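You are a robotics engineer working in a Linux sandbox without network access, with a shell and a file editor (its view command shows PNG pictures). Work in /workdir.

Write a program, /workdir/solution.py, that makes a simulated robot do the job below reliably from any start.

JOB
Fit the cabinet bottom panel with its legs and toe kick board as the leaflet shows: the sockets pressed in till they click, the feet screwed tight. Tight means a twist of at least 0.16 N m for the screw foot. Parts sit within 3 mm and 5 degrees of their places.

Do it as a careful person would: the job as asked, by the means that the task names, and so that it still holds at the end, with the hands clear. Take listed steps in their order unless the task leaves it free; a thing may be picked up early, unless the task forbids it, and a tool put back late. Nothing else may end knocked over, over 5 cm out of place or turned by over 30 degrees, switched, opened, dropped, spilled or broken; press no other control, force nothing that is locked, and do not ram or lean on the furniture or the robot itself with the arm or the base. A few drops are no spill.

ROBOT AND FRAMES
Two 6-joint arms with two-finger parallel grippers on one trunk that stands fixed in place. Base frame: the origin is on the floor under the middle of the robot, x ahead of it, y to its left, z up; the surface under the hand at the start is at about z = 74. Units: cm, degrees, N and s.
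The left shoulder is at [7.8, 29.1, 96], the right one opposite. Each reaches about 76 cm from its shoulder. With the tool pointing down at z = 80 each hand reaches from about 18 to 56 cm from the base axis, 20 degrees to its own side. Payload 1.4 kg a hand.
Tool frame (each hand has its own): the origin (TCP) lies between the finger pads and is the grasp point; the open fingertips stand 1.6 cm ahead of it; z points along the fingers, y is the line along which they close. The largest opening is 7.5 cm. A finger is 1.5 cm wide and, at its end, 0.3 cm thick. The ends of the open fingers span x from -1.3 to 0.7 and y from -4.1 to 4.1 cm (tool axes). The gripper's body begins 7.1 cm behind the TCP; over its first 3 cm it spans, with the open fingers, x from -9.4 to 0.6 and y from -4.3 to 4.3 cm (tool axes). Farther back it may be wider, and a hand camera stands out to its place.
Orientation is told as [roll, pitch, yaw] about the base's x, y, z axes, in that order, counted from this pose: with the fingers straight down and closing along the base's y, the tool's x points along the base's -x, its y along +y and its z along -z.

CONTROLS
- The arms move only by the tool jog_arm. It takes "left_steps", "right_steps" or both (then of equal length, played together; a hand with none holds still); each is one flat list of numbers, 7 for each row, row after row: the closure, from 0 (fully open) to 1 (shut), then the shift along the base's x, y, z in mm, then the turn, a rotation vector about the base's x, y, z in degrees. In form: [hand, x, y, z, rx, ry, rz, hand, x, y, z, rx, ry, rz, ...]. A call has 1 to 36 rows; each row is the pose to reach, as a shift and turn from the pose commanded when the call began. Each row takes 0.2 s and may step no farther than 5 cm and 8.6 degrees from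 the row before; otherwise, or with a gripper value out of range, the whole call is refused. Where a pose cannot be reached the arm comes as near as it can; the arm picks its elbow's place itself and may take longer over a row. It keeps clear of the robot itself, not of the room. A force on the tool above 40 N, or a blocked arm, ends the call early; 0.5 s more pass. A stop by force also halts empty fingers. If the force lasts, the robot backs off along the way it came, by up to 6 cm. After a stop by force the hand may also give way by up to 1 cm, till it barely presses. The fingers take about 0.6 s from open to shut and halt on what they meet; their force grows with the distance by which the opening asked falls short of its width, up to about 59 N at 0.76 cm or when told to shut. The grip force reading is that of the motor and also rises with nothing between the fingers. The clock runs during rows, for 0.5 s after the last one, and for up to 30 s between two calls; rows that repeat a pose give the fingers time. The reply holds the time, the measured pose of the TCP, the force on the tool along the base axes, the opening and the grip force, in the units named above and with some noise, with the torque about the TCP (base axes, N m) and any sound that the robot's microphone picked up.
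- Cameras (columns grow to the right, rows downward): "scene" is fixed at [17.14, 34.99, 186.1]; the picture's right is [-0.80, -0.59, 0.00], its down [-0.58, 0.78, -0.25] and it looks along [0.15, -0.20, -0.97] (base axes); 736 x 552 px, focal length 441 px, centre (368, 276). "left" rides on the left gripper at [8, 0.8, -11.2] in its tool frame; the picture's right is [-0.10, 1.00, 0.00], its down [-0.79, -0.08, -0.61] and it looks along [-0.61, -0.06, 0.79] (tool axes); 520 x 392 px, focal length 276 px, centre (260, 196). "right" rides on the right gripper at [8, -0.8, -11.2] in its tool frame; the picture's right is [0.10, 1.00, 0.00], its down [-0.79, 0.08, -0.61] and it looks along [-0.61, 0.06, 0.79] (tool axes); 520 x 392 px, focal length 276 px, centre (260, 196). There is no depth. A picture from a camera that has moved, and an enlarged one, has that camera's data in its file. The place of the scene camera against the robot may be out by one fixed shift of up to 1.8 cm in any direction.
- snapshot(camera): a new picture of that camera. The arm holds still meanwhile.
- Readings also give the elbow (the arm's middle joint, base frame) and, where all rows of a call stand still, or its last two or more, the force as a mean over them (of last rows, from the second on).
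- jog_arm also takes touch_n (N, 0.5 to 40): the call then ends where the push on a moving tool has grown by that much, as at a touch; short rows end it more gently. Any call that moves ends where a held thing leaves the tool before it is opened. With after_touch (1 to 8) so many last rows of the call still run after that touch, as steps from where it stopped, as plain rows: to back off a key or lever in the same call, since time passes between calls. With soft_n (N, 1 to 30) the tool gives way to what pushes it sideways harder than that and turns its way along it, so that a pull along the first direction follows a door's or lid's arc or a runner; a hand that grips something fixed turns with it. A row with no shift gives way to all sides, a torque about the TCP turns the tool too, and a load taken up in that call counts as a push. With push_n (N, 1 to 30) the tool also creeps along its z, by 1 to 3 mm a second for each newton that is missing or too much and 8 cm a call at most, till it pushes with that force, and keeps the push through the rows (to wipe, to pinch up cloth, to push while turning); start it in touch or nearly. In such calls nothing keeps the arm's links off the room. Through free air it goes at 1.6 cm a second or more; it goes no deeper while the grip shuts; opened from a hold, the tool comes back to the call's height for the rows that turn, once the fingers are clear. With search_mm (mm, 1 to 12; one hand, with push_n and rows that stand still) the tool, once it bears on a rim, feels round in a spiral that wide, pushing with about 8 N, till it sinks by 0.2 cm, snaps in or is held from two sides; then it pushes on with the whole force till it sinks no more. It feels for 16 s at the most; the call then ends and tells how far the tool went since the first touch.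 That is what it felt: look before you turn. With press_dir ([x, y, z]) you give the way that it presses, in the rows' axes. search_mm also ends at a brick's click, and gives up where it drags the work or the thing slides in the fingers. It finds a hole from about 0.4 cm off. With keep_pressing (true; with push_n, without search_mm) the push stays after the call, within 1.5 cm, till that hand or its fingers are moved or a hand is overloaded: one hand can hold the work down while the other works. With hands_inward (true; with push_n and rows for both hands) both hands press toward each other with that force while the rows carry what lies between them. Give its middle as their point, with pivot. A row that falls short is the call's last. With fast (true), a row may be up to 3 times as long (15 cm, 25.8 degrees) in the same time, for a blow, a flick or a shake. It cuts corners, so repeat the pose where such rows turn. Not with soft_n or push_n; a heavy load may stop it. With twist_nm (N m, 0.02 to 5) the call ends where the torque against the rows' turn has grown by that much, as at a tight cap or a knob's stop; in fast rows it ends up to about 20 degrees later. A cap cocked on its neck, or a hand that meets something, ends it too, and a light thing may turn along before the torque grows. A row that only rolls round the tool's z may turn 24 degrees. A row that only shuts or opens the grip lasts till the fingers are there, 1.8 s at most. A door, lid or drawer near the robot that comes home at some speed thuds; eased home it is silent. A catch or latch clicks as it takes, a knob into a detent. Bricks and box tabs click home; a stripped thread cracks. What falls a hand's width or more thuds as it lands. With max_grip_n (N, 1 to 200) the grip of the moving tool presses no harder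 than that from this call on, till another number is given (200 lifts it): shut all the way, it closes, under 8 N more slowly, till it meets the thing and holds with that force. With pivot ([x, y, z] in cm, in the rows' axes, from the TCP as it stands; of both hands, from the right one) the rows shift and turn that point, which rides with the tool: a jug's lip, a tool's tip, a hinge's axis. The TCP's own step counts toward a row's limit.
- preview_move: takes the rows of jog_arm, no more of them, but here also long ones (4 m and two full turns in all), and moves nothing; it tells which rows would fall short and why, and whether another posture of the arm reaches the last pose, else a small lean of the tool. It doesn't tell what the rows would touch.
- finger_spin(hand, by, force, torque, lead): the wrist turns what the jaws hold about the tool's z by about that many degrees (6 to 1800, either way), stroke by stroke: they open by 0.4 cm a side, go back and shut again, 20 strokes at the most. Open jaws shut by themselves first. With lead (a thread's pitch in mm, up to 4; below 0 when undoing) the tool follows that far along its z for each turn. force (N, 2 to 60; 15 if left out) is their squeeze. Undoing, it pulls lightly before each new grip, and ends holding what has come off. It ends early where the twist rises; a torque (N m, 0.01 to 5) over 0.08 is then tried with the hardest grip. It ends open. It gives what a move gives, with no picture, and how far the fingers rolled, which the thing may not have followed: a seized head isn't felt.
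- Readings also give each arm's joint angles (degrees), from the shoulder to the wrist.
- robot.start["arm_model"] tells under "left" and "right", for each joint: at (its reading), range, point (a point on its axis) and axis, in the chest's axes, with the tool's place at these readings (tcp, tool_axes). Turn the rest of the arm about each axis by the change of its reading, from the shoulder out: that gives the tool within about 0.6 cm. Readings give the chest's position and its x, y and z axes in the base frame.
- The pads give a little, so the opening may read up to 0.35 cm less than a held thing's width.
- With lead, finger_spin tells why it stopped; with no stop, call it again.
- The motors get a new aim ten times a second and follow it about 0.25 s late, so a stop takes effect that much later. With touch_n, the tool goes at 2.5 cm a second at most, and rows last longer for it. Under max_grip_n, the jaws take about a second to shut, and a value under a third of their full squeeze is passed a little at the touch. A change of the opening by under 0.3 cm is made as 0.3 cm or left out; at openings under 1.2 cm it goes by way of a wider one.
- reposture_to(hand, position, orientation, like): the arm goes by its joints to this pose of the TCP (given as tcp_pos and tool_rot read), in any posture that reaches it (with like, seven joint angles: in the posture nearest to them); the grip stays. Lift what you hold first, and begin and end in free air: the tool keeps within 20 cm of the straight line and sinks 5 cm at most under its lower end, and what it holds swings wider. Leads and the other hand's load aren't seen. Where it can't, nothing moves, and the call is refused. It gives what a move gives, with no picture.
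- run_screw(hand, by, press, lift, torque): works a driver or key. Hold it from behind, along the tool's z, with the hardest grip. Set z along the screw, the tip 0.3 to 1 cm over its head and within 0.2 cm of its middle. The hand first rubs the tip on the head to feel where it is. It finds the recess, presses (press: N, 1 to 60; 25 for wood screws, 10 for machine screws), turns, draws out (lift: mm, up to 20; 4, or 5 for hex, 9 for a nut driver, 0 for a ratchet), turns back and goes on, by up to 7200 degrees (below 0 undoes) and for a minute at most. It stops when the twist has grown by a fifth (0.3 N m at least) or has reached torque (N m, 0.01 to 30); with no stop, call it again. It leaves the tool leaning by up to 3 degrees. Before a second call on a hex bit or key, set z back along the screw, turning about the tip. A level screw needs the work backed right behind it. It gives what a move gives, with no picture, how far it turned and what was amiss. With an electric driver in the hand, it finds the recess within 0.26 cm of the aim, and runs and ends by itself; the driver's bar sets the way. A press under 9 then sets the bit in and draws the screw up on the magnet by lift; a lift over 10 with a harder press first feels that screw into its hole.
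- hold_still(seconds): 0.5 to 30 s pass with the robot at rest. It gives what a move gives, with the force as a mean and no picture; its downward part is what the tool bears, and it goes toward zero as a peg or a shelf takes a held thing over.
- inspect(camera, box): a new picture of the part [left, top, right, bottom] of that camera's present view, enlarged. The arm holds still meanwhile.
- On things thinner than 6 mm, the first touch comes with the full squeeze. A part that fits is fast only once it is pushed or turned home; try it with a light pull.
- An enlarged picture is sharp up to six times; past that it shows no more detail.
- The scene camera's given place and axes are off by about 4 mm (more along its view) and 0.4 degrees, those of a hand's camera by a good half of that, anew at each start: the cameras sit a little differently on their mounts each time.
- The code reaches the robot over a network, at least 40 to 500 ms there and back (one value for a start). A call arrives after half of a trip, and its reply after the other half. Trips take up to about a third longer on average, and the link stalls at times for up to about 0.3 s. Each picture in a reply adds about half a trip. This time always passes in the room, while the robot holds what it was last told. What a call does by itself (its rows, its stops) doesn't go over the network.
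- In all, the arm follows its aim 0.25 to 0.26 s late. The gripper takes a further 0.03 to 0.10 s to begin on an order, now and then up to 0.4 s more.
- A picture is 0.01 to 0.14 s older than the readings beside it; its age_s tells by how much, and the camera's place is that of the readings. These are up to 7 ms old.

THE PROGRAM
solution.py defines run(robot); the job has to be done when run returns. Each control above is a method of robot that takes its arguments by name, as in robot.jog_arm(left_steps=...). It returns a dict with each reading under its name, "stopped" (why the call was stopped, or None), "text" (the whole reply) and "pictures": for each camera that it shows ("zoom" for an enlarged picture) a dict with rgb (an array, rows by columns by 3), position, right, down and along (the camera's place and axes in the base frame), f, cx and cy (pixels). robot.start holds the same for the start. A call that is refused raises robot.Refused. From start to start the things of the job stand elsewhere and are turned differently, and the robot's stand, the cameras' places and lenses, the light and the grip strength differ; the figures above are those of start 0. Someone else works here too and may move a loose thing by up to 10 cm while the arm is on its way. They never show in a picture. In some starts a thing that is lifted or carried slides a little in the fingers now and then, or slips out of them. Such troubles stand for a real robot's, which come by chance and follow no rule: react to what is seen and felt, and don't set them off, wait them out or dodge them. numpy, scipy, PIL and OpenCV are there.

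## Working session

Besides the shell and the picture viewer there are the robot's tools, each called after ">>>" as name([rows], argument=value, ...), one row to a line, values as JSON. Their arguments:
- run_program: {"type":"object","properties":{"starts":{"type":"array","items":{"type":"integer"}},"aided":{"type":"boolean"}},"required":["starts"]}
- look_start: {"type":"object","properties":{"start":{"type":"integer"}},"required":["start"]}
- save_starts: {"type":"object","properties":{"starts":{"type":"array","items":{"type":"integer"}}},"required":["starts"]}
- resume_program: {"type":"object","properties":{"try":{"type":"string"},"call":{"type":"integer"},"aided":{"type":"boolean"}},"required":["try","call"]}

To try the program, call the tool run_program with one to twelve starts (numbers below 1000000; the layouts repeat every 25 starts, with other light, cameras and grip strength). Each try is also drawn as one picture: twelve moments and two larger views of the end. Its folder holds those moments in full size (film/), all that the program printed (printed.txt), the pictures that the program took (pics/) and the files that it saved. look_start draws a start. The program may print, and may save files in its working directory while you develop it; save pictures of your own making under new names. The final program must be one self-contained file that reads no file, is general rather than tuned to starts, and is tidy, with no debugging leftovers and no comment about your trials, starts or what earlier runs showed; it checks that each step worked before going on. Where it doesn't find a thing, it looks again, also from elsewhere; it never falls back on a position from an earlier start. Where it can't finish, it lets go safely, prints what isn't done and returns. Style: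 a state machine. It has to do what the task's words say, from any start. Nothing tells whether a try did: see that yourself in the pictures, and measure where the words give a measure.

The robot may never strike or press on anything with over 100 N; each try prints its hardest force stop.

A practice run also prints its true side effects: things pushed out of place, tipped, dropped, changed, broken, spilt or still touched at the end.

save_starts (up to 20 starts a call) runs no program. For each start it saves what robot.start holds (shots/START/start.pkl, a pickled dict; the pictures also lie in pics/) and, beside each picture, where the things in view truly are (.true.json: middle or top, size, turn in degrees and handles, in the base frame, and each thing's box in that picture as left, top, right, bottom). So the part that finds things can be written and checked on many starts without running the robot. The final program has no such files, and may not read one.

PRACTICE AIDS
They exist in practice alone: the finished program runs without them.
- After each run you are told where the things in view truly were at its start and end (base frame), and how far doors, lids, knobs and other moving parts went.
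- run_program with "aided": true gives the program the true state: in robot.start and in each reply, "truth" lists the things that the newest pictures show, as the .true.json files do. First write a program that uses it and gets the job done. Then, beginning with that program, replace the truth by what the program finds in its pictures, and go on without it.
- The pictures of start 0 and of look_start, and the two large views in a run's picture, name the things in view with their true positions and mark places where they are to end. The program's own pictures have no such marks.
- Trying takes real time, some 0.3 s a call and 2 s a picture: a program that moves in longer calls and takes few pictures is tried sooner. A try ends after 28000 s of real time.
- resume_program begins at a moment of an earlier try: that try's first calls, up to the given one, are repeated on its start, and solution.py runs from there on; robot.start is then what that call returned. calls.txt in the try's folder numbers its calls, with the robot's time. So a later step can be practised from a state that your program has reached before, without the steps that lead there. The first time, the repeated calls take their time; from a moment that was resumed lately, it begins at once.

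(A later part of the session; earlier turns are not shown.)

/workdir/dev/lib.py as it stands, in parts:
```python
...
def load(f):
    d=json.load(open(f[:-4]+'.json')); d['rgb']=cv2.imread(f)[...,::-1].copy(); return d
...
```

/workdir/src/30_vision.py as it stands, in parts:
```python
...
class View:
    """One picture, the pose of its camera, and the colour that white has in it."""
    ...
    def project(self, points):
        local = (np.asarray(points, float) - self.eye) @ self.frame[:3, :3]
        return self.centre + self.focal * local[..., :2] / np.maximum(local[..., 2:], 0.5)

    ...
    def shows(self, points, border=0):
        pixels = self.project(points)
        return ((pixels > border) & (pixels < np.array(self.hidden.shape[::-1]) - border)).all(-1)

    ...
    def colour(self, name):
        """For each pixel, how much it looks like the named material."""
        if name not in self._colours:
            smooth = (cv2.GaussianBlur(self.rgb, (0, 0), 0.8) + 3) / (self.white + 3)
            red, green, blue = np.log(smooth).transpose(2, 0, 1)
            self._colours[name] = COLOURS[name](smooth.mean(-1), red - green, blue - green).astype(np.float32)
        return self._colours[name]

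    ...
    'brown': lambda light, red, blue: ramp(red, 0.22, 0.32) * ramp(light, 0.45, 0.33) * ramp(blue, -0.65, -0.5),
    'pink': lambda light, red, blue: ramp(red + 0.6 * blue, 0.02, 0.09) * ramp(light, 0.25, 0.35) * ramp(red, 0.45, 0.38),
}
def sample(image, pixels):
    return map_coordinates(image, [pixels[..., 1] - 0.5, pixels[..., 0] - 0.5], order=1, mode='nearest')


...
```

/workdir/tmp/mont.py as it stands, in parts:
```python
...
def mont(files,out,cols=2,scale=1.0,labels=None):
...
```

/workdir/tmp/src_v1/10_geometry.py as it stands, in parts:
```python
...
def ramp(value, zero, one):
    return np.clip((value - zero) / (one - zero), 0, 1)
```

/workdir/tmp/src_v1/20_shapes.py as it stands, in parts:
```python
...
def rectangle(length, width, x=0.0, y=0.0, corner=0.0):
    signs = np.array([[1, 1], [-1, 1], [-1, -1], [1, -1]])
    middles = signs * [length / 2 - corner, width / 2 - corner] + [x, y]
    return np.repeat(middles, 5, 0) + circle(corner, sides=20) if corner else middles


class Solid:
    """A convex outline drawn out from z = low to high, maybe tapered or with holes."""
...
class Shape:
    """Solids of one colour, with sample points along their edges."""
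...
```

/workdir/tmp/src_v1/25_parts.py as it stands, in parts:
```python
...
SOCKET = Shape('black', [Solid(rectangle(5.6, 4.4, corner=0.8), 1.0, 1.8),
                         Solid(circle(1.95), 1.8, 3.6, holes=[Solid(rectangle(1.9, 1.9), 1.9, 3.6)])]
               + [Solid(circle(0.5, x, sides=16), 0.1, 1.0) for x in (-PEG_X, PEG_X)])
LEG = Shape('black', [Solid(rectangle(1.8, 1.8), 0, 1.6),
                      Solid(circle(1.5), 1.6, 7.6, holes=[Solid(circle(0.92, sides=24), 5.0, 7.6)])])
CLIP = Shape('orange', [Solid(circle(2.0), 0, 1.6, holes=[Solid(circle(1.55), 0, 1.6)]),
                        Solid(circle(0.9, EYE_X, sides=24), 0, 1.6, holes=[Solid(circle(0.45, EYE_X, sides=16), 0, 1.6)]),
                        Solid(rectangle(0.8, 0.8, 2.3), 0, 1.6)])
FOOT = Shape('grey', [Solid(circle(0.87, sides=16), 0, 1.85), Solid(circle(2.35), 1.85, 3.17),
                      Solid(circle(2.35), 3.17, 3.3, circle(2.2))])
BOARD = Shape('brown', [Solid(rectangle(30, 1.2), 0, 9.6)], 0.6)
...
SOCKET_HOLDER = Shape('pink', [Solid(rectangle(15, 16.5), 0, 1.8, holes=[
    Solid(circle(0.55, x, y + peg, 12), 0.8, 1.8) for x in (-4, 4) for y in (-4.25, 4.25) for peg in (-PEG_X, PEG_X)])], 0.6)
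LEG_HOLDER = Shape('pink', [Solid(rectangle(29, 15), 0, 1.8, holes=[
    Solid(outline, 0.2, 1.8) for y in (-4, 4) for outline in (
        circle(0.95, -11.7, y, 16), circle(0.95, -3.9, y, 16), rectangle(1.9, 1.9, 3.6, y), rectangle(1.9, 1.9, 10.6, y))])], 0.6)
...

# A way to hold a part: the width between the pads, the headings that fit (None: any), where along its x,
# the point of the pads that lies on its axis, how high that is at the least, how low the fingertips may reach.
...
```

```bash
cd /workdir && cat dev/x0.py dev/x1.py dev/x3.py; ls runs; cat tmp/lst.txt | head -60
```

```text
NAMES={'leg socket':SOCKETS,'plinth leg':LEGS,'kick clip':CLIPS,'screw foot':FEET,'toe kick board':BOARDS}
class Lab:
    def __init__(s,robot,names=('left','right')):
        s.r=robot=Spy(robot); s.arms=[Arm(robot,n) for n in('left','right')]
        for a in s.arms: a.park()
        s.cam=SceneCamera(robot); s.panel=s.cam.find_panel(); s.cam.look(); T=robot.last['truth']
        true=np.round(s.panel[:2,3]/5)*5; off=np.r_[s.panel[:2,3]-true,0]; debug('panel',s.panel[:3,3],yaw_of(s.panel),s.cam.correction[:3,3])
        s.parts=[]
        for t in T:
            if t['name'] in NAMES:
                k=NAMES[t['name']]; R=rot_about('z',t['yaw']-(90 if k is CLIPS else 0))@rot_about('x',t['tilt'])
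                s.parts.append([k,pose(np.array(t['centre'])+off-R@k.shape.middle,R),t['tilt']])
        s.sup=[(SLAB,s.panel),(LEG_HOLDER,shifted(s.panel,[0,-26.2,-1.8])),(SOCKET_HOLDER,shifted(s.panel,[5.8,26.6,-1.8]))]
        s.fixed=[(STAND,np.eye(4)),(LEAFLET,s.panel@pose([24,0,-1.8],rot_about('y',30)))]
        for a in s.arms:
            if a.name in names:
                calibrate(a,s.panel,s.obs(),s.things()); s.park(a)
    def things(s,but=None): return [(p[0].shape,p[1]) for p in s.parts if p is not but]
    def obs(s,but=None): return Obstacles(s.sup,s.fixed+s.things(but))
    def park(s,a):
        a.follow(route(a,pose([8,55*a.side,100],tool_axes(85*a.side)),s.obs())); a.parked=True
    def seats(s,kind,k):
        x,y=STATIONS[k]
        if kind is SOCKETS: return [s.panel@pose([x,y,-1],rot_about('z',a)) for a in(90,-90)]
        if kind is LEGS: return [s.panel@pose([x,y,1],rot_about('z',a)) for a in(0,90,180,270)]
        if kind is CLIPS: return [s.panel@pose([x,y,2.6],rot_about('z',180))]
        if kind is FEET: return [s.panel@pose([x,y,6.75],rot_about('z',a)) for a in range(0,360,30)]
    def choose(s,kind,k,arms=None):
        best=None
        for p in s.parts:
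            if p[0] is kind and p[2]==0:
                m=choose_move(arms or s.arms,kind,p[1],s.seats(kind,k),lambda:(np.zeros((0,4,4)),np.zeros(0)),s.obs(p))
                if m and (best is None or m.cost<best[1].cost): best=p,m
        return best
    def pick(s,p,k,arms=None):
        kind=p[0]; sh=kind.shape
        for it in range(2):
            m=choose_move(arms or s.arms,kind,p[1],s.seats(kind,k),lambda:(np.zeros((0,4,4)),np.zeros(0)),s.obs(p)); a=m.arm
            for b in s.arms:
                if b is not a and not b.parked: s.park(b)
            look=backed_off(p[1]@m.grip); d=step_between(a.tool,look)
            if it and norm(d[:3])<2 and norm(d[3:])<12: break
            a.open_to(m.width+FINGER_PLAY); a.follow(route(a,look,s.obs()))
            v=a.look(); T,_=best_match(v,sh,[p[1]],1.5,v.hidden); r=fit(v,sh,T,ON_TABLE); keep('pick',v,[(sh,r.frame)])
            debug('pick',kind.name,a.name,'cost %.2f'%m.cost,step_between(p[1],r.frame),'%.2f %.2f %.2f'%r[2:]); p[1]=r.frame
        tool=p[1]@m.grip; a.line(backed_off(tool,.5),tool); debug(' at',step_between(tool,a.tool))
        a.work_fingers(0); debug(' width',a.width,step_between(tool,a.tool)); held=inv(a.tool)@p[1]
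        a.line(shifted(tool,3*UP)); return m,held
    def inhand(s,a,v,sh,held):
        r=fit(v,sh,a.tool@held,[.4,.2,.4,1.5,4,4],axes=a.tool[:3,:3],reach=.5); new=inv(a.tool)@r.frame
        debug(' inhand',step_between(held,new),'%.2f %.2f %.2f'%r[2:],np.sqrt(np.diag(np.linalg.inv(r.information+1e-2*np.eye(6))))); return new
    def align(s,m,p,held,gap,under=None):
        a=m.arm; kind=p[0]; sh=kind.shape; seat=inv(s.panel)@m.target; panel=s.panel
        a.follow(route(a,shifted(m.target,(kind.rise+.5)*UP)@inv(held),s.obs(p),apply(held,sh.corners[::3])))
        for it in range(2):
            v=a.look(); held=s.inhand(a,v,sh,held); hid=v.mask(s.things(p)+[(sh,a.tool@held)],3)
            r=fit(v,PANEL,panel,[.3,.3,.2,.25,.25,.3],hid,reach=.5,expected=s.panel); panel=r.frame; items=[(sh,a.tool@held),(PANEL,panel)]
            debug(' panel',step_between(s.panel@seat,panel@seat),'%.2f %.2f %.2f'%r[2:],'part off',step_between(panel@seat,a.tool@held))
            if under is not None:
                U=panel@inv(s.panel)@under[1]; u=fit(v,under[0].shape,U,[.2,.2,.03,.3,.3,2],v.mask([(sh,a.tool@held)],3),reach=.4); items.append((under[0].shape,u.frame))
                debug(' under',step_between(U,u.frame),'%.2f %.2f %.2f'%u[2:])
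            keep('align',v,items,hid)
            tool=shifted(panel@seat,gap*UP)@inv(held)
            if it==0: a.line(tool); debug(' at',step_between(tool,a.tool))
        return panel@seat,held
    def rows(s,a,seat,held,steps,forces,tag,**o):
        a.heard=''; st=a.play([a.aim_for(nudged(seat,np.array(d,float))@inv(held),-F*UP,seat[:3,3]+d[2]*UP) for d,F in zip(steps,forces)],**o)
        d=step_between(seat,a.tool@held); debug('  ',tag,'->',d,'F %.1f'%a.pressing(),s.r.last[a.name+'_contact_force'],a.width,st or ''); return d
    def seek(s,a,seat,held,z0,off,rmax=.5,force=3,wob=1,yaw=2,n=24):
        k=np.arange(n); sh=(k+1)/n; ang=np.radians(67*k); r=rmax*np.sqrt(sh)
        st=np.c_[off[0]+r*np.cos(ang),off[1]+r*np.sin(ang),z0+0*k,wob*np.cos(.6*ang),wob*np.sin(.6*ang),yaw*np.sin(1.3*ang)]
        return s.rows(a,seat,held,[*st,*[[*off,z0,0,0,0]]*2],[*(force*sh),force,force],'seek %s r%.1f F%.0f w%.1f'%(off,rmax,force,wob))
    def push(s,a,seat,held,height,force,rows=4,tag='',off=(0,0)):
        tool=shifted(seat,[*off,height])@inv(held); aim=a.aim_for(tool,-force*UP,seat[:3,3]+height*UP); a.heard=''
        a.play(list(np.linspace(a.aim,aim,rows+1)[1:])); d=step_between(seat,a.tool@held)
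        debug('  push',tag,'%.2f'%height,force,'->',d,'F %.1f'%a.pressing(),s.r.last[a.name+'_contact_force'],a.width); return d
    def builtin(s,a,seat,held,F,mm=5):
        r=s.r.jog_arm(**{a.name+'_steps':[a.closure,0,0,0,0,0,0]*2},push_n=F,search_mm=mm,press_dir=[0,0,-1]); a.take(r)
        wrench=np.r_[r[a.name+'_contact_force'],r[a.name+'_wrist_torque']]
        debug('  builtin ->',step_between(seat,a.tool@held),wrench,r['text'][:400].replace('\n',' | '))
    def release(s,a,m,seat,held,height=0):
        s.push(a,seat,held,height,0,tag='unload'); a.work_fingers(m.width+FINGER_PLAY); a.line(backed_off(a.tool))
def truths(s,kind):
    s.cam.look()
    debug('truth',[(t['centre'],t['yaw'],t['tilt']) for t in s.r.last['truth'] if NAMES.get(t['name']) is kind])
OFFS=[(0,0),(0,0),(.2,0),(0,-.2),(-.2,0),(0,.2)]
def trials(s,m,p,held,z0,ok,F,under=None):
    a=m.arm
    for i,off in enumerate(OFFS):
        seat,held=s.align(m,p,held,z0+.5,under)
        d=s.seek(a,seat,held,z0,off); d=s.push(a,seat,held,max(d[2]-.3,z0-1),F,off=d[:2])
        v=a.look(); h=s.inhand(a,v,p[0].shape,held); r=fit(v,PANEL,s.panel,[.3,.3,.3,.5,.5,.5],v.mask(s.things(p)+[(p[0].shape,a.tool@h)],3),reach=.8)
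        debug('   seen',step_between(r.frame@inv(s.panel)@m.target,a.tool@h),r[2:]); keep('in',v,[(p[0].shape,a.tool@h),(PANEL,r.frame)])
        if a.heard or d[2]<ok: break
        s.push(a,seat,held,z0+1.5,0,tag='out',rows=6)
    return seat,held,d
def run(robot):
    s=Lab(robot); k=3
    p,m=s.choose(SOCKETS,k); m,held=s.pick(p,k); a=m.arm
    seat,held,d=trials(s,m,p,held,.9,.85,11)
    for F in (18,25,30):
        if a.heard: break
        d=s.push(a,seat,held,d[2],F,off=d[:2])
    s.release(a,m,seat,held,0); p[1]=s.panel@pose([*STATIONS[k],-1],rot_about('z',90)); p[2]=-1; s.park(a); truths(s,SOCKETS); sock=p
    if not OKAY(s,SOCKETS,seat): return
    p,m=s.choose(LEGS,k)
    m,held=s.pick(p,k); a=m.arm; seat,held,d=trials(s,m,p,held,1.6,1.2,3,sock)
    for F in (3,6,10): d=s.push(a,seat,held,max(d[2]-.5,0),F,off=d[:2])
    s.release(a,m,seat,held,d[2]); p[1]=s.panel@pose([*STATIONS[k],1]); p[2]=-1; s.park(a); truths(s,LEGS); leg=p
    if not OKAY(s,LEGS,seat): return
    p,m=s.choose(CLIPS,k)
    m,held=s.pick(p,k); a=m.arm; seat,held,d=trials(s,m,p,held,6.0,5.5,3,leg)
    for h in (4,2,0,0): d=s.push(a,seat,held,h,2,off=d[:2],rows=5)
    s.release(a,m,seat,held,d[2]); p[1]=seat; p[2]=-1; s.park(a); truths(s,CLIPS)
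    p,m=s.choose(FEET,k)
    m,held=s.pick(p,k); a=m.arm; seat,held,d=trials(s,m,p,held,1.85,1.7,3,leg)
    for F in (5,8): d=s.push(a,seat,held,d[2],F,off=d[:2])
    stash('lab',[s.panel,[(b.errors,b.mount,b.white,b.aim,b.closure) for b in s.arms],[(q[0].name,q[1],q[2]) for q in s.parts],seat,held,d,a.name])
    for i in range(4):
        d=s.rows(a,seat,held,[[*d[:3],0,0,-25*i-5*(j+1)] for j in range(5)],[4]*5,'turn'); debug('   tq',s.r.last[a.name+'_wrist_torque'],a.joints,a.aim-a.joints)
        if joint_margin(a.joints)<15: break
    a.work_fingers(m.width+FINGER_PLAY); a.line(backed_off(a.tool)); truths(s,FEET)
def OKAY(s,kind,seat):
    return any(norm(np.array(t['centre'])-apply(seat,kind.shape.middle)-(s.panel[:3,3]-np.r_[np.round(s.panel[:2,3]/5)*5,75.8])*-1)<.6 for t in s.r.last['truth'] if NAMES.get(t['name']) is kind)
def revive(robot,f):
    s=Lab.__new__(Lab); s.r=robot=Spy(robot); s.arms=[Arm(robot,n) for n in('left','right')]
    L=pickle.load(open(f,'rb')); s.panel=L[0]
    for b,v in zip(s.arms,L[1]): b.errors,b.mount,b.white,b.aim,b.closure=v
    s.parts=[[{k.name:k for k in KINDS}[n],T,t] for n,T,t in L[2]]
    s.sup=[(SLAB,s.panel),(LEG_HOLDER,shifted(s.panel,[0,-26.2,-1.8])),(SOCKET_HOLDER,shifted(s.panel,[5.8,26.6,-1.8]))]
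    s.fixed=[(STAND,np.eye(4)),(LEAFLET,s.panel@pose([24,0,-1.8],rot_about('y',30)))]
    s.cam=SceneCamera(robot)
    return s,L[3:]
def run(robot):
    import glob
    s,(seat,held,d,nm)=revive(robot,glob.glob('/workdir/runs/015_start3/s*_lab.pkl')[0]); a=s.arms[nm=='right']
    ang=np.arange(-150,151,5); ok=np.array([joint_margin(a.joints_near(nudged(seat,np.r_[0,0,1.5,0,0,x])@inv(held))) for x in ang])>8; debug(ang[ok],lean_of(inv(held)@turn('x',180)))
    hi,lo=ang[ok].max(),ang[ok].min(); z=1.45; now=0; total=0
    for i in range(12):
        for part in range(2):
            to=(now+lo)/2 if part==0 else lo; n=int((now-to)/7)+1
            d=s.rows(a,seat,held,[[0,0,z,0,0,x] for x in np.linspace(now,to,n+1)[1:]],[3]*n,'turn',twist_nm=.25); total+=now-d[5]; now=d[5]
            debug('   total %.0f tq'%total,s.r.last[a.name+'_wrist_torque'],a.aim-a.joints, s.r.last['text'][:200].replace('\n','|') if s.r.last['stopped'] else '')
            if s.r.last['stopped']: break
        stop=s.r.last['stopped']
        v=a.look(); h=s.inhand(a,v,FOOT,held); r=fit(v,PANEL,s.panel,[.3,.3,.3,.5,.5,.5],v.mask([(FOOT,a.tool@h)],3),reach=.8)
        debug('   seen',step_between(r.frame@inv(s.panel)@seat,a.tool@h),[(t['centre'],t['yaw'],t['tilt']) for t in s.r.last['truth'] if t['name']=='screw foot' and t['centre'][2]>80]); keep('in',v,[(FOOT,a.tool@h),(PANEL,r.frame)])
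        if stop: break
        z=.5*z+.5*d[2]-.05
        a.open_to(6.0); s.rows(a,seat,held,[[0,0,z,0,0,now]]*2,[0]*2,'open'); n=int((hi-now)/7.5)+1
        s.rows(a,seat,held,[[0,0,z,0,0,x] for x in np.linspace(now,hi,n+1)[1:]],[0]*n,'back'); now=hi; a.work_fingers(0,max_grip_n=25)
    else: return
    for k in range(14):
        d=s.rows(a,seat,held,[[0,0,z,0,0,now-2*k-x] for x in (1,2)],[2]*2,'tighten'); debug('   tq',s.r.last[a.name+'_wrist_torque'],a.aim-a.joints)
    a.work_fingers(6); a.line(backed_off(a.tool)); a.look(); debug([(t['centre'],t['yaw'],t['tilt']) for t in s.r.last['truth'] if t['name']=='screw foot' and t['centre'][2]>80])
002_start1
003_start1
004_start1
005_start0
005_start1
005_start16
005_start6
006_start0
006_start1
006_start6
007_start0
008_start0
009_start1
010_start1
011_start0
012_start0
013_start4
013_start5
014_start0
014_start1
014_start3
015_start0
015_start1
015_start3
016_start3
017_start25
017_start26
017_start27
017_start28
017_start29
017_start30
017_start31
017_start32
017_start33
017_start34
019_start53
020_start37
020_start38
020_start39
020_start42
020_start44
020_start50
020_start52
020_start55
020_start56
020_start57
== start 0 cam [ 17.14  34.99 186.1 ] [ 0.1462 -0.1975 -0.9693] 441.2 L [29.75, 15.19, 102.66] R [26.44, -45.75, 101.55] [0.01, -0.01, 95.99] 275.8
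    cabinet bottom panel [39.9, 10.0, 74.9] [30.0, 22.2, 1.8] -90.0 0 {}
    kick clip [25.0, 14.8, 74.8] [4.0, 6.4, 1.6] 0.0 0 {}
    kick clip [29.9, 39.4, 74.8] [4.0, 6.4, 1.6] 22.0 0 {}
    leg socket [39.5, 54.9, 75.8] [5.6, 4.4, 3.6] -149.0 0 {}
    leg socket [50.0, 32.7, 76.6] [5.6, 4.4, 3.6] -90.0 0 {}
    leg socket [60.1, 50.1, 75.8] [5.6, 4.4, 3.6] -74.0 0 {}
    leg socket [60.9, 40.9, 75.8] [5.6, 4.4, 3.6] 59.0 0 {}
    plinth leg [44.9, -40.9, 77.8] [3.0, 3.0, 7.6] -90.0 0 {}
    plinth leg [49.2, -25.9, 77.8] [3.0, 3.0, 7.6] 164.0 0 {}
    plinth leg [58.3, -17.6, 77.8] [3.0, 3.0, 7.6] -141.0 0 {}
    plinth leg [61.2, -25.3, 75.5] [3.0, 3.0, 7.6] -103.0 90 {}
    screw foot [22.8, -8.8, 75.6] [4.8, 4.8, 3.3] 156.0 52 {}
    screw foot [23.4, -17.0, 75.6] [4.8, 4.8, 3.3] 172.0 0 {}
    screw foot [36.1, -20.2, 75.8] [4.8, 4.8, 3.3] -90.0 0 {}
    screw foot [57.4, 13.9, 75.6] [4.8, 4.8, 3.3] 21.0 0 {}
    toe kick board [41.9, -31.5, 79.4] [30.0, 3.3, 9.6] 2.0 0 {}
== start 1 cam [ -5.62 -10.13 215.37] [ 0.3182  0.0534 -0.9465] 758.3 L [28.14, 43.19, 95.72] R [33.83, -20.18, 95.9] [0.01, -0.01, 96.0] 275.8
    kick clip [36.6, 26.0, 74.8] [4.0, 6.4, 1.6] 129.0 0 {}
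    kick clip [56.1, 44.5, 74.8] [4.0, 6.4, 1.6] -174.0 0 {}
    leg holder [45.0, -21.2, 74.9] [15.0, 29.0, 1.8] -90.0 0 {}
    leg socket [32.4, 34.4, 75.8] [5.6, 4.4, 3.6] -25.0 0 {}
    leg socket [43.1, 43.7, 75.8] [5.6, 4.4, 3.6] -96.0 0 {}
    leg socket [53.6, 26.0, 76.6] [5.6, 4.4, 3.6] -91.0 0 {}
    leg socket [64.7, 37.1, 75.8] [5.6, 4.4, 3.6] 55.0 0 {}
    plinth leg [28.5, -19.3, 77.8] [3.0, 3.0, 7.6] -179.0 0 {}
    plinth leg [64.3, -1.4, 77.8] [3.0, 3.0, 7.6] 92.0 0 {}
    plinth leg [66.7, -11.4, 77.8] [3.0, 3.0, 7.6] -33.0 0 {}
    plinth leg [68.7, -26.5, 77.8] [3.0, 3.0, 7.6] 138.0 0 {}
    screw foot [28.7, -4.3, 75.6] [4.8, 4.8, 3.3] 25.0 0 {}
    screw foot [28.7, 3.1, 75.6] [4.8, 4.8, 3.3] -178.0 0 {}
    screw foot [41.1, -25.2, 75.8] [4.8, 4.8, 3.3] -90.0 0 {}
    screw foot [41.1, -17.2, 75.8] [4.8, 4.8, 3.3] -90.0 0 {}
    toe kick board [48.0, -37.5, 79.4] [30.0, 3.3, 9.6] -15.0 0 {}
== start 2 cam [ 25.92  34.44 179.46] [ 0.2269 -0.3196 -0.92  ] 567.2 L [26.99, 44.86, 95.82] R [35.02, -18.15, 95.87] [0.02, 0.01, 95.99] 275.8
    kick clip [38.0, 40.4, 74.8] [4.0, 6.4, 1.6] 179.0 0 {}
    kick clip [40.4, 53.8, 74.8] [4.0, 6.4, 1.6] -107.0 0 {}
    leg holder [48.9, -17.7, 74.9] [15.0, 29.0, 1.8] -94.0 0 {}
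    leg socket [36.7, 31.2, 75.8] [5.6, 4.4, 3.6] 84.0 0 {}
    leg socket [52.3, 39.3, 76.6] [5.6, 4.4, 3.6] -86.0 0 {}
    leg socket [52.8, 30.7, 76.6] [5.6, 4.4, 3.6] -86.0 0 {}
    leg socket [59.3, 50.1, 75.8] [5.6, 4.4, 3.6] -12.0 0 {}
    plinth leg [66.1, 8.5, 77.8] [3.0, 3.0, 7.6] -127.0 0 {}
    plinth leg [67.1, -2.1, 77.8] [3.0, 3.0, 7.6] -43.0 0 {}
    plinth leg [68.2, -18.0, 77.8] [3.0, 3.0, 7.6] 53.0 0 {}
    plinth leg [70.0, -25.9, 75.5] [3.0, 3.0, 7.6] -95.0 90 {}
    screw foot [33.1, -4.7, 75.6] [4.8, 4.8, 3.3] -110.0 0 {}
    screw foot [33.4, -13.3, 75.7] [4.8, 4.8, 3.3] -114.0 6 {}
    screw foot [37.0, -21.0, 75.8] [4.8, 4.8, 3.3] -94.0 0 {}
    screw foot [44.8, -21.5, 75.8] [4.8, 4.8, 3.3] -94.0 0 {}
    toe kick board [55.5, -30.6, 79.4] [30.0, 3.3, 9.6] 2.0 0 {}
== start 3 cam [ 23.42  -4.92 187.87] [ 0.2044  0.0077 -0.9789] 546.3 L [28.57, 42.8, 98.34] R [36.29, -27.42, 95.87] [-0.01, 0.01, 96.01] 275.8
    kick clip [34.3, 26.5, 74.8] [4.0, 6.4, 1.6] 15.0 0 {}
    kick clip [36.5, 40.2, 74.8] [4.0, 6.4, 1.6] -39.0 0 {}
    leg holder [45.0, -21.2, 74.9] [15.0, 29.0, 1.8] -90.0 0 {}
    leg socket [45.5, 47.9, 75.8] [5.6, 4.4, 3.6] 100.0 0 {}
    leg socket [47.1, 36.1, 76.6] [5.6, 4.4, 3.6] -88.0 0 {}
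    leg socket [57.9, 45.3, 75.8] [5.6, 4.4, 3.6] -100.0 0 {}
    leg socket [65.7, 39.0, 75.8] [5.6, 4.4, 3.6] -70.0 0 {}
    plinth leg [27.2, -19.5, 77.8] [3.0, 3.0, 7.6] 73.0 0 {}
```

View /workdir/start0/pics/000_scene.png

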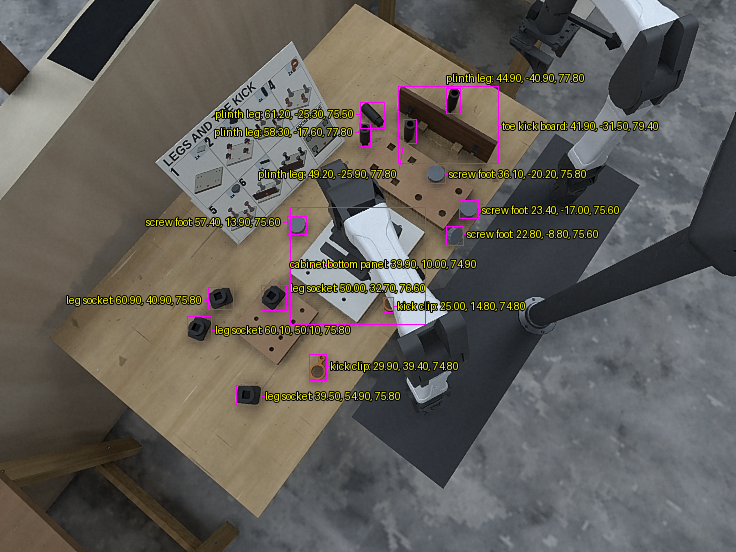

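```bash
cd /workdir && cat tmp/v2.py; cat tmp/mont.py; python tmp/v2.py runs/020_start50; ls runs/020_start50 runs/020_start50/pics | head -60; cat runs/020_start50/out.txt | head -60
```

```text
exec(open('dev/lib.py').read())
D=pickle.load(open(glob.glob(sys.argv[1]+'/s*_D.pkl')[0],'rb'))
ims=[v['rgb'][...,::-1] for v in D['sweep']]+[t[2]['rgb'][...,::-1] for t in D['tenon']]
ims=[cv2.resize(i,(520,392)) for i in ims]
cv2.imwrite('tmp/a.jpg',np.vstack([np.hstack(ims[i:i+4]) for i in (0,4,8)]))
import sys,cv2,numpy as np
def mont(files,out,cols=2,scale=1.0,labels=None):
    ims=[cv2.imread(f) if isinstance(f,str) else f for f in files]
    ims=[cv2.resize(i,None,fx=scale,fy=scale,interpolation=cv2.INTER_AREA if scale<1 else cv2.INTER_CUBIC) for i in ims]
    h=max(i.shape[0] for i in ims);w=max(i.shape[1] for i in ims)
    rows=(len(ims)+cols-1)//cols
    M=np.zeros((rows*h,cols*w,3),np.uint8)
    for k,i in enumerate(ims):
        i=i.copy()
        l=labels[k] if labels else (files[k][-30:] if isinstance(files[k],str) else str(k))
        cv2.putText(i,l,(3,14),0,0.45,(0,255,255),1)
        M[k//cols*h:k//cols*h+i.shape[0],k%cols*w:k%cols*w+i.shape[1]]=i
    cv2.imwrite(out,M)
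if __name__=='__main__':
    mont(sys.argv[4:],sys.argv[1],int(sys.argv[2]),float(sys.argv[3]))
runs/020_start50:
calls.txt
film
film.png
out.txt
pics
printed.txt
s0060_D.pkl
solution.py

runs/020_start50/pics:
000_left.json
000_left.png
000_right.json
000_right.png
000_scene.json
000_scene.png
003_scene.json
003_scene.png
004_zoom.json
004_zoom.png
005_scene.json
005_scene.png
009_left.json
009_left.png
011_left.json
011_left.png
014_left.json
014_left.png
016_left.json
016_left.png
019_left.json
019_left.png
021_left.json
021_left.png
024_left.json
024_left.png
026_left.json
026_left.png
028_left.json
028_left.png
031_left.json
031_left.png
036_right.json
036_right.png
038_right.json
038_right.png
041_right.json
041_right.png
043_right.json
043_right.png
046_right.json
046_right.png
048_right.json
048_right.png
051_right.json
051_right.png
053_right.json
053_right.png
055_right.json
[5 4] panel [39.93  9.02 75.8 ] 0.17281836713427223
[8 11] cal left [  8.57  27.57  84.68  69.58  65.13 -97.15] [-0.49  2.01 -1.03  2.7   0.73  0.71] 0.93 0.83 [-0.13  0.31  0.22  0.04 -0.02  0.01]
[10 14] cal left [ 20.53  -8.66 131.23  35.5   81.05 -21.59] [ 0.92 -0.22  1.02  0.06 -1.6   0.59] 0.94 0.92 [ 0.04  0.09 -0.02  0.11 -0.   -0.03]
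[12 17] cal left [ 8.87 27.71 85.02 72.06 67.16 26.46] [-0.27  0.28 -0.14  1.49  0.11  0.09] 0.92 0.97 [-0.    0.07  0.03  0.   -0.02  0.02]
[14 20] cal left [ 37.47 -11.29 132.18  34.16  98.11  64.72] [-0.04 -0.17  0.18 -0.72 -0.1   0.14] 0.98 0.97 [-0.05  0.04 -0.01  0.06 -0.06 -0.07]
[16 23] cal left [ 55.8   25.97  88.24  68.98 117.17 102.56] [ 0.16 -0.17  0.26 -0.09  0.43 -0.1 ] 0.95 0.89 [-0.02  0.06  0.02  0.03 -0.05 -0.05]
[18 26] cal left [37.49 23.79 83.46 71.08 97.46 83.33] [ 0.08  0.07 -0.    0.05  0.03  0.23] 0.95 0.97 [-0.02  0.06  0.01  0.06 -0.06 -0.07]
[18 26] errors [-1.2  -1.14  0.54  0.67 -3.15 -2.2   0.07  0.11  0.08  0.69  0.44  0.6   1.29 -0.28 -0.31  0.39 -0.51  0.   -0.01 -0.04  0.02 -0.03  0.22  0.15] [-0.14  0.42  0.23  0.14 -0.02  0.01] [[ 0.92 -0.89 -0.18 -0.32  0.4  -0.98]
 [-0.68  0.02 -0.22 -0.39 -0.25 -2.1 ]
 [-1.33  2.59 -0.23 -0.02  0.23  1.6 ]
 [-0.47 -1.09 -0.08 -0.55 -0.19 -0.19]
 [ 0.3  -0.99  0.6   0.2   1.83 -0.36]
 [ 1.22  1.31  0.24 -0.23  0.13  1.51]]
[19 29] sweep -12 17 27 18.801118553755934 [  3.44  -8.97 118.43  72.97  88.4   64.18] [ 0.07 -0.37  0.16  0.09 -0.29  0.24]
[21 32] sweep 12 17 154 22.868663364806586 [-11.7   11.44  92.46  63.48  70.82  69.41] [-0.01  0.03  0.2  -0.19 -0.17  0.24]
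[23 34] sweep 12 41 137 22.868663364806586 [-37.68  19.46  82.76  63.77  71.93  73.5 ] [-0.08  0.59 -0.91  0.38  0.13  0.24]
[25 36] sweep -12 41 98 18.801118553755934 [-46.76   9.64 100.02  73.06  88.95  59.18] [-0.12 -0.31  0.19  0.04  0.27 -0.15]
[30 44] cal right [ 31.84  39.92  65.31  66.13  65.9  -71.68] [-0.46  1.29 -0.45  1.11  0.75  1.8 ] 0.96 0.89 [-0.1   0.15 -0.18 -0.04 -0.05  0.02]
[32 46] cal right [ 44.04  17.14 102.72  35.4   81.74 -16.08] [-0.25 -0.02 -0.14 -0.41  0.31  0.55] 0.95 0.93 [ 0.06 -0.03  0.03  0.07 -0.03 -0.08]
[34 49] cal right [ 50.23  16.05 104.31  34.52  90.44   3.28] [ 0.05 -0.02 -0.03 -0.54 -0.07  0.07] 0.99 0.93 [ 0.08 -0.02  0.   -0.08 -0.02  0.02]
[36 51] cal right [ 65.22  41.83  62.42  68.74 112.51  19.49] [ 0.08 -0.01  0.21  0.06  0.03  0.05] 0.97 0.97 [-0.01  0.05  0.04  0.1  -0.07 -0.12]
[38 54] cal right [ 58.31  42.96  55.78  73.15 101.46  55.56] [ 0.16 -0.13 -0.04  0.05  0.16 -0.26] 0.97 0.97 [ 0.01 -0.03  0.04 -0.03 -0.07  0.  ]
[40 57] cal right [33.54 43.73 59.22 70.92 64.22 50.73] [ 0.03 -0.03  0.09  0.24 -0.12 -0.22] 0.95 0.98 [-0.09  0.01  0.06 -0.06 -0.06  0.02]
[40 57] errors [ 0.5  -0.53 -0.05 -0.18  1.44  2.25  0.07  0.06  0.06  0.47  0.77  0.6   0.1  -1.15  0.06 -0.05 -0.05  0.04  0.03  0.   -0.    0.13  0.14  0.02] [-0.05  0.12 -0.14 -0.02 -0.06  0.02] [[ 1.06  0.09 -2.02  0.12  0.1   0.06]
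 [-1.41  0.92  0.04  0.19  0.12  0.49]
 [-0.73  0.64  0.18 -0.83 -0.34  0.87]
 [-0.47  0.28  1.5  -0.25 -0.1   0.73]
 [ 2.33 -1.72 -0.79  0.9   1.12 -1.23]
 [-0.18 -0.61  0.86  0.53  0.17 -0.97]]
[41 60] sweep -12 17 93 22.868663364807194 [ 18.39  12.43 104.03  71.6   64.67  17.96] [-0.28 -0.22  0.07  0.02 -0.   -0.48]
[43 63] sweep 12 17 134 22.868663364806586 [10.26 27.88 69.92 72.93 65.14 58.4 ] [-0.04  0.29 -0.17  0.07  0.1   0.01]
[45 65] sweep 12 41 146 22.868663364806586 [-19.46  14.87  88.55  67.75  65.27  58.24] [-0.05 -0.68  0.48 -0.32  0.01  0.31]
[47 67] sweep -12 41 23 18.801118553755916 [ -8.26 -11.48 120.67  71.85  83.48  79.99] [ 0.23 -0.3   0.1   0.43  0.19  0.25]
[49 70] tenon 148 41.57842764261991 86.21883120884175 False 29.999999999970896 [ 12.69  29.61  94.54  28.19 104.88  62.47]
[52 74] tenon 301 53.30226476100464 71.64704612430953 False 24.999999999975742 [-24.7    5.5  136.13   8.33  78.47  16.83]
[55 78] tenon 248 58.69575762085285 71.64704612430953 False 24.99999999997575 [ 19.38  15.47 124.13  16.13 114.59  41.97]
[58 80] tenon 234 62.40170036931412 71.64704612430953 False 24.999999999975746 [ 22.06  27.62 112.14   5.72 110.06  52.46]
```

View /workdir/tmp/a.jpg

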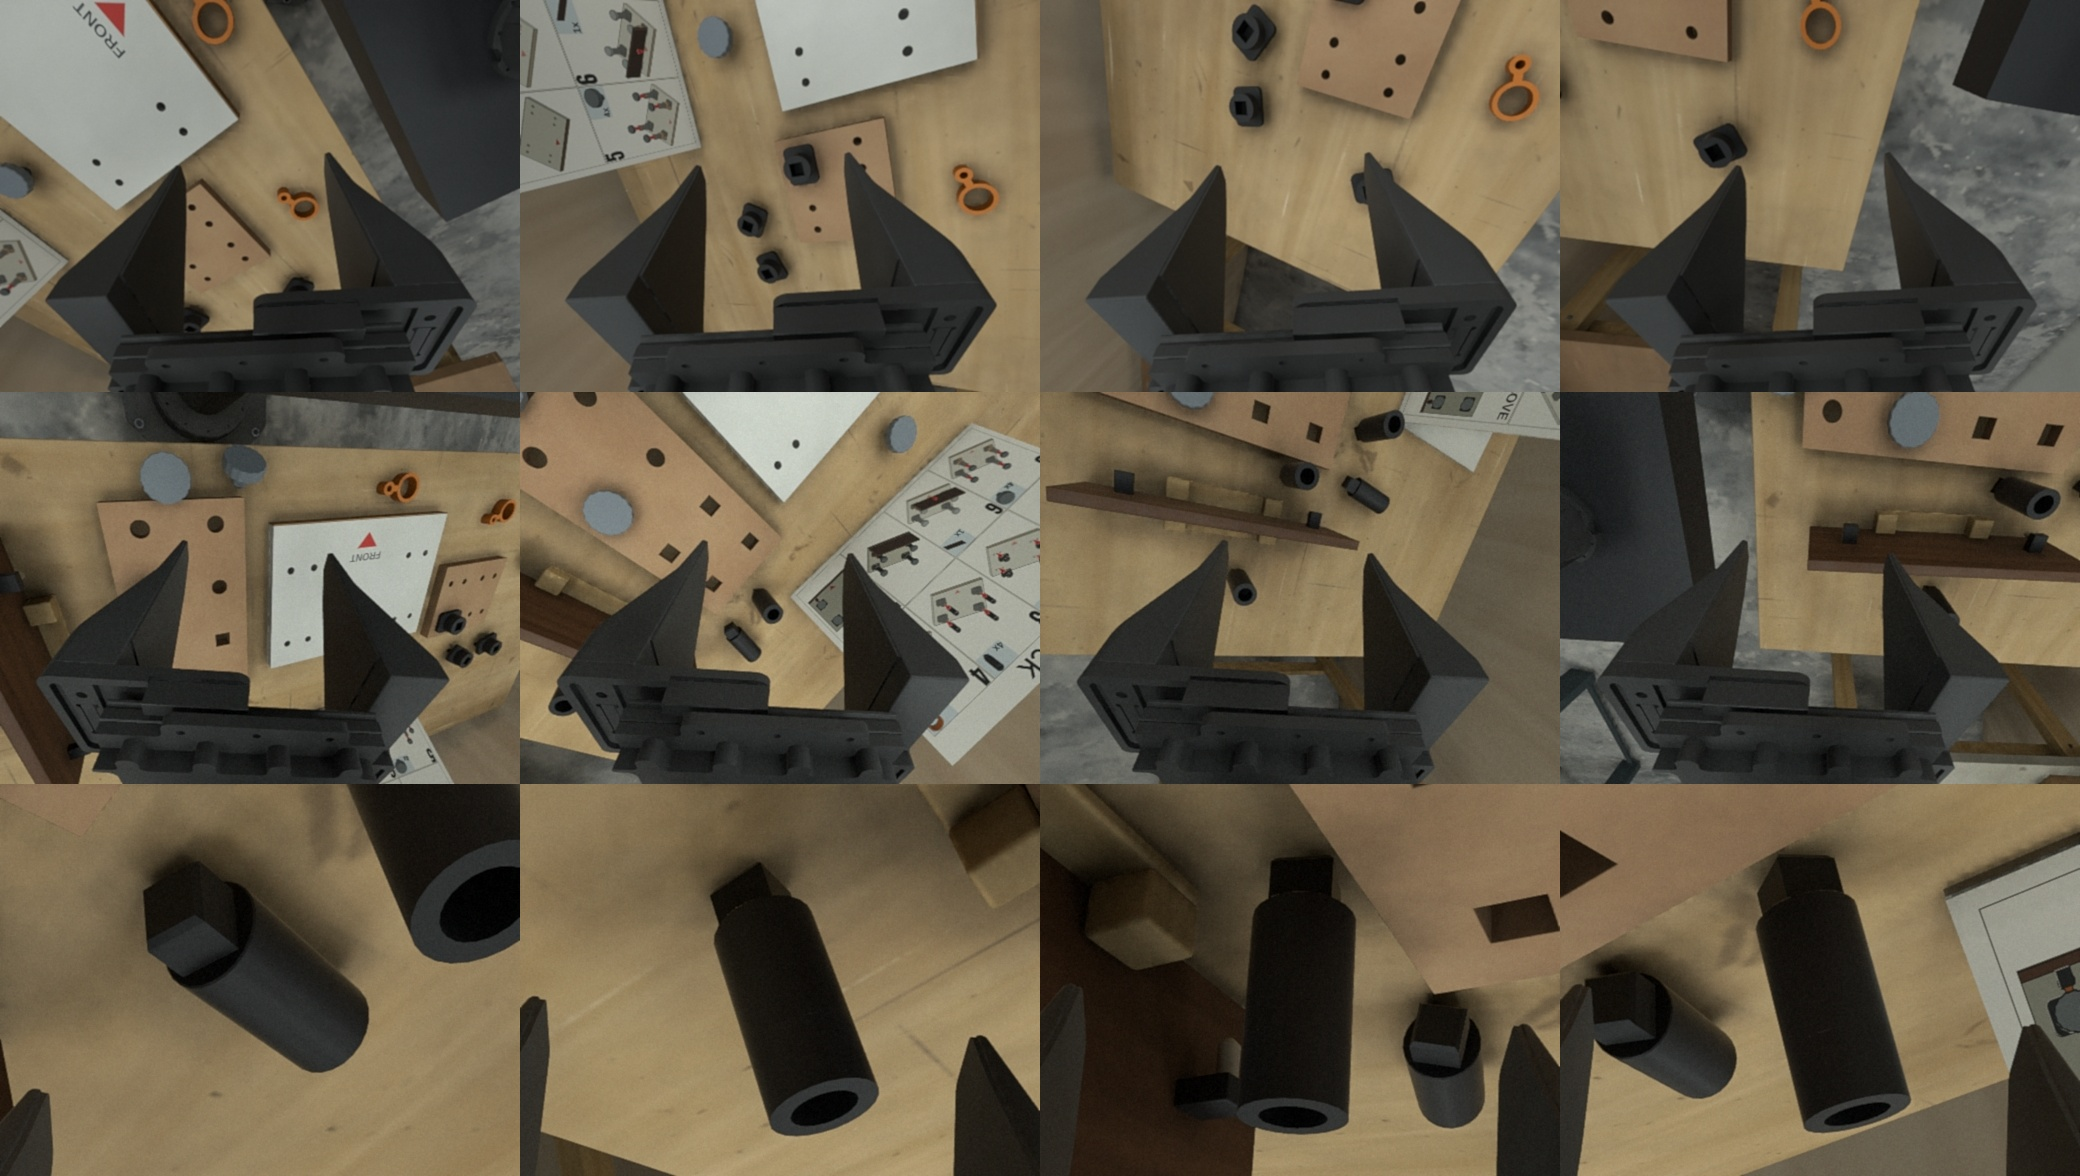

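```bash
cd /workdir && python - <<'EOF'
import re
s=open('src/25_parts.py').read()
old=s[s.index("# A way to hold a part"):]
new='''UNSEEN = Shape('white', [Solid(rectangle(200, 200, 70), -2, 9), Solid(rectangle(100, 200, 71), 0, 26)], 50)

# A way to hold a part: the width between the pads, the headings that fit (None: any), where along its x,
# the point of the pads that lies on its axis, how high that is at the least, how low the fingertips may reach.
Hold = namedtuple('Hold', 'width headings along pad height floor cost')
# A kind of thing: how many there are, the turn after which it looks the same, the leans at which it can rest,
# what shows of it in a holder and how deep it sinks there, how far it is lifted, its holds.
Kind = namedtuple('Kind', 'name shape count period leans sunk depth rise holds',
                  defaults=([('x', 0)], None, 0, 0, []))
TIP_PAD, MID_PAD = (-0.15, 0.9), (-0.5, 0.1)
SOCKETS = Kind('socket', SOCKET, 4, 180, [('x', 0), ('x', 30), ('x', 98), ('y', 115), ('x', 180)],
               Shape('black', SOCKET.solids[:2]), 1.0, 2.2,
               [Hold(3.9, None, 0, TIP_PAD, 2.6, 2.0, 0), Hold(4.4, (0, 180), 0, TIP_PAD, 1.4, -9, 1.5)])
LEGS = Kind('leg', LEG, 4, 0, [('x', 0), ('x', 90), ('x', 180)], Shape('black', LEG.solids[1:]), 1.6, 2.8,
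            [Hold(3.0, None, 0, MID_PAD, 4.4, 0, 0), Hold(3.0, None, 0, MID_PAD, 6.0, 0, 0.4),
             Hold(3.0, None, 0, TIP_PAD, 4.2, 0, 0.6), Hold(3.0, None, 0, TIP_PAD, 6.2, 0, 0.9)])
CLIPS = Kind('clip', CLIP, 2, 360, [('x', 0), ('x', 90)], None, 0, 7.2, [Hold(4.0, None, 0, TIP_PAD, 0.8, 0.2, 0)])
FEET = Kind('foot', FOOT, 4, 0, [('x', 0), ('x', 52), ('x', 90), ('x', 180)], Shape('grey', FOOT.solids[1:]), 1.6, 2.8,
            [Hold(4.7, None, 0, MID_PAD, 2.55, -9, 0), Hold(4.7, None, 0, TIP_PAD, 2.55, 1.8, 0.2)])
BOARDS = Kind('board', BOARD, 1, 180, rise=3.0, holds=[
    Hold(1.2, (0, 180), along, (-1.0, -1.0), 8.4, 0, abs(along) / 2) for along in (0, -2.5, 2.5)])
HOLDERS = [Kind('leg holder', LEG_HOLDER, 1, 180), Kind('socket holder', SOCKET_HOLDER, 1, 180)]
'''
s=s.replace("\n"+old,new)
open('src/25_parts.py','w').write(s)
s=open('src/30_vision.py').read()
s=s.replace("""    'pink': lambda""","""    'wood': lambda light, red, blue: ramp(blue, -0.15, -0.24) * ramp(light, 0.25, 0.35) * ramp(red, 0.0, 0.06),
    'pink': lambda""")
open('src/30_vision.py','w').write(s)
EOF
cat > dev/data.py <<'EOF'
def unpack(d):
    v=View.__new__(View); v.frame,v.focal,v.centre,v.white=d['frame'],d['focal'],d['centre'],d['white']; v.rgb=d['rgb'].astype('float32')
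    v.hidden=np.unpackbits(d['hidden'])[:v.rgb.shape[0]*v.rgb.shape[1]].reshape(v.rgb.shape[:2]); v._colours={}; return v
FILES=sorted(glob.glob('runs/019*/s*_D.pkl')+glob.glob('runs/02[01]*/s*_D.pkl'))
NAMES={'leg socket':SOCKETS,'plinth leg':LEGS,'kick clip':CLIPS,'screw foot':FEET,'toe kick board':BOARDS,'leg holder':HOLDERS[0],'socket holder':HOLDERS[1]}
def data(f):
    D=pickle.load(open(f,'rb')); D['views']=[unpack(v) for v in D['sweep']]; D['scene']=unpack(D['scene']); return D
EOF
cat > tmp/p1.py <<'EOF'
exec(open('dev/lib.py').read()); exec(open('dev/data.py').read())
ims=[]
for f in FILES:
    D=data(f); panel=D['panel']
    grid=np.stack(np.meshgrid(np.arange(-32,45,.4),np.arange(-72,72,.4),[-1.8],indexing='ij'),-1)[:,:,0]+panel[:3,3]
    out=[]
    for name in ('wood','pink'):
        tot=0;n=0
        for v in D['views']+[D['scene']]:
            px=v.project(grid); seen=v.shows(grid,2)&(sample(v.hidden,px)==0)&((grid-v.eye)@v.frame[:3,2]>5)
            tot=tot+seen*sample(v.colour(name),px); n=n+seen
        out.append(tot/np.maximum(n,1))
    ims.append((np.dstack([(n<2)*1.0,out[0],out[1]])*255).astype('uint8')[::-1,::-1].copy())
mont(ims,'tmp/a.jpg',4,1.2,[f[5:16] for f in FILES])
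EOF
python tmp/p1.py
```

```text
(no output)
```

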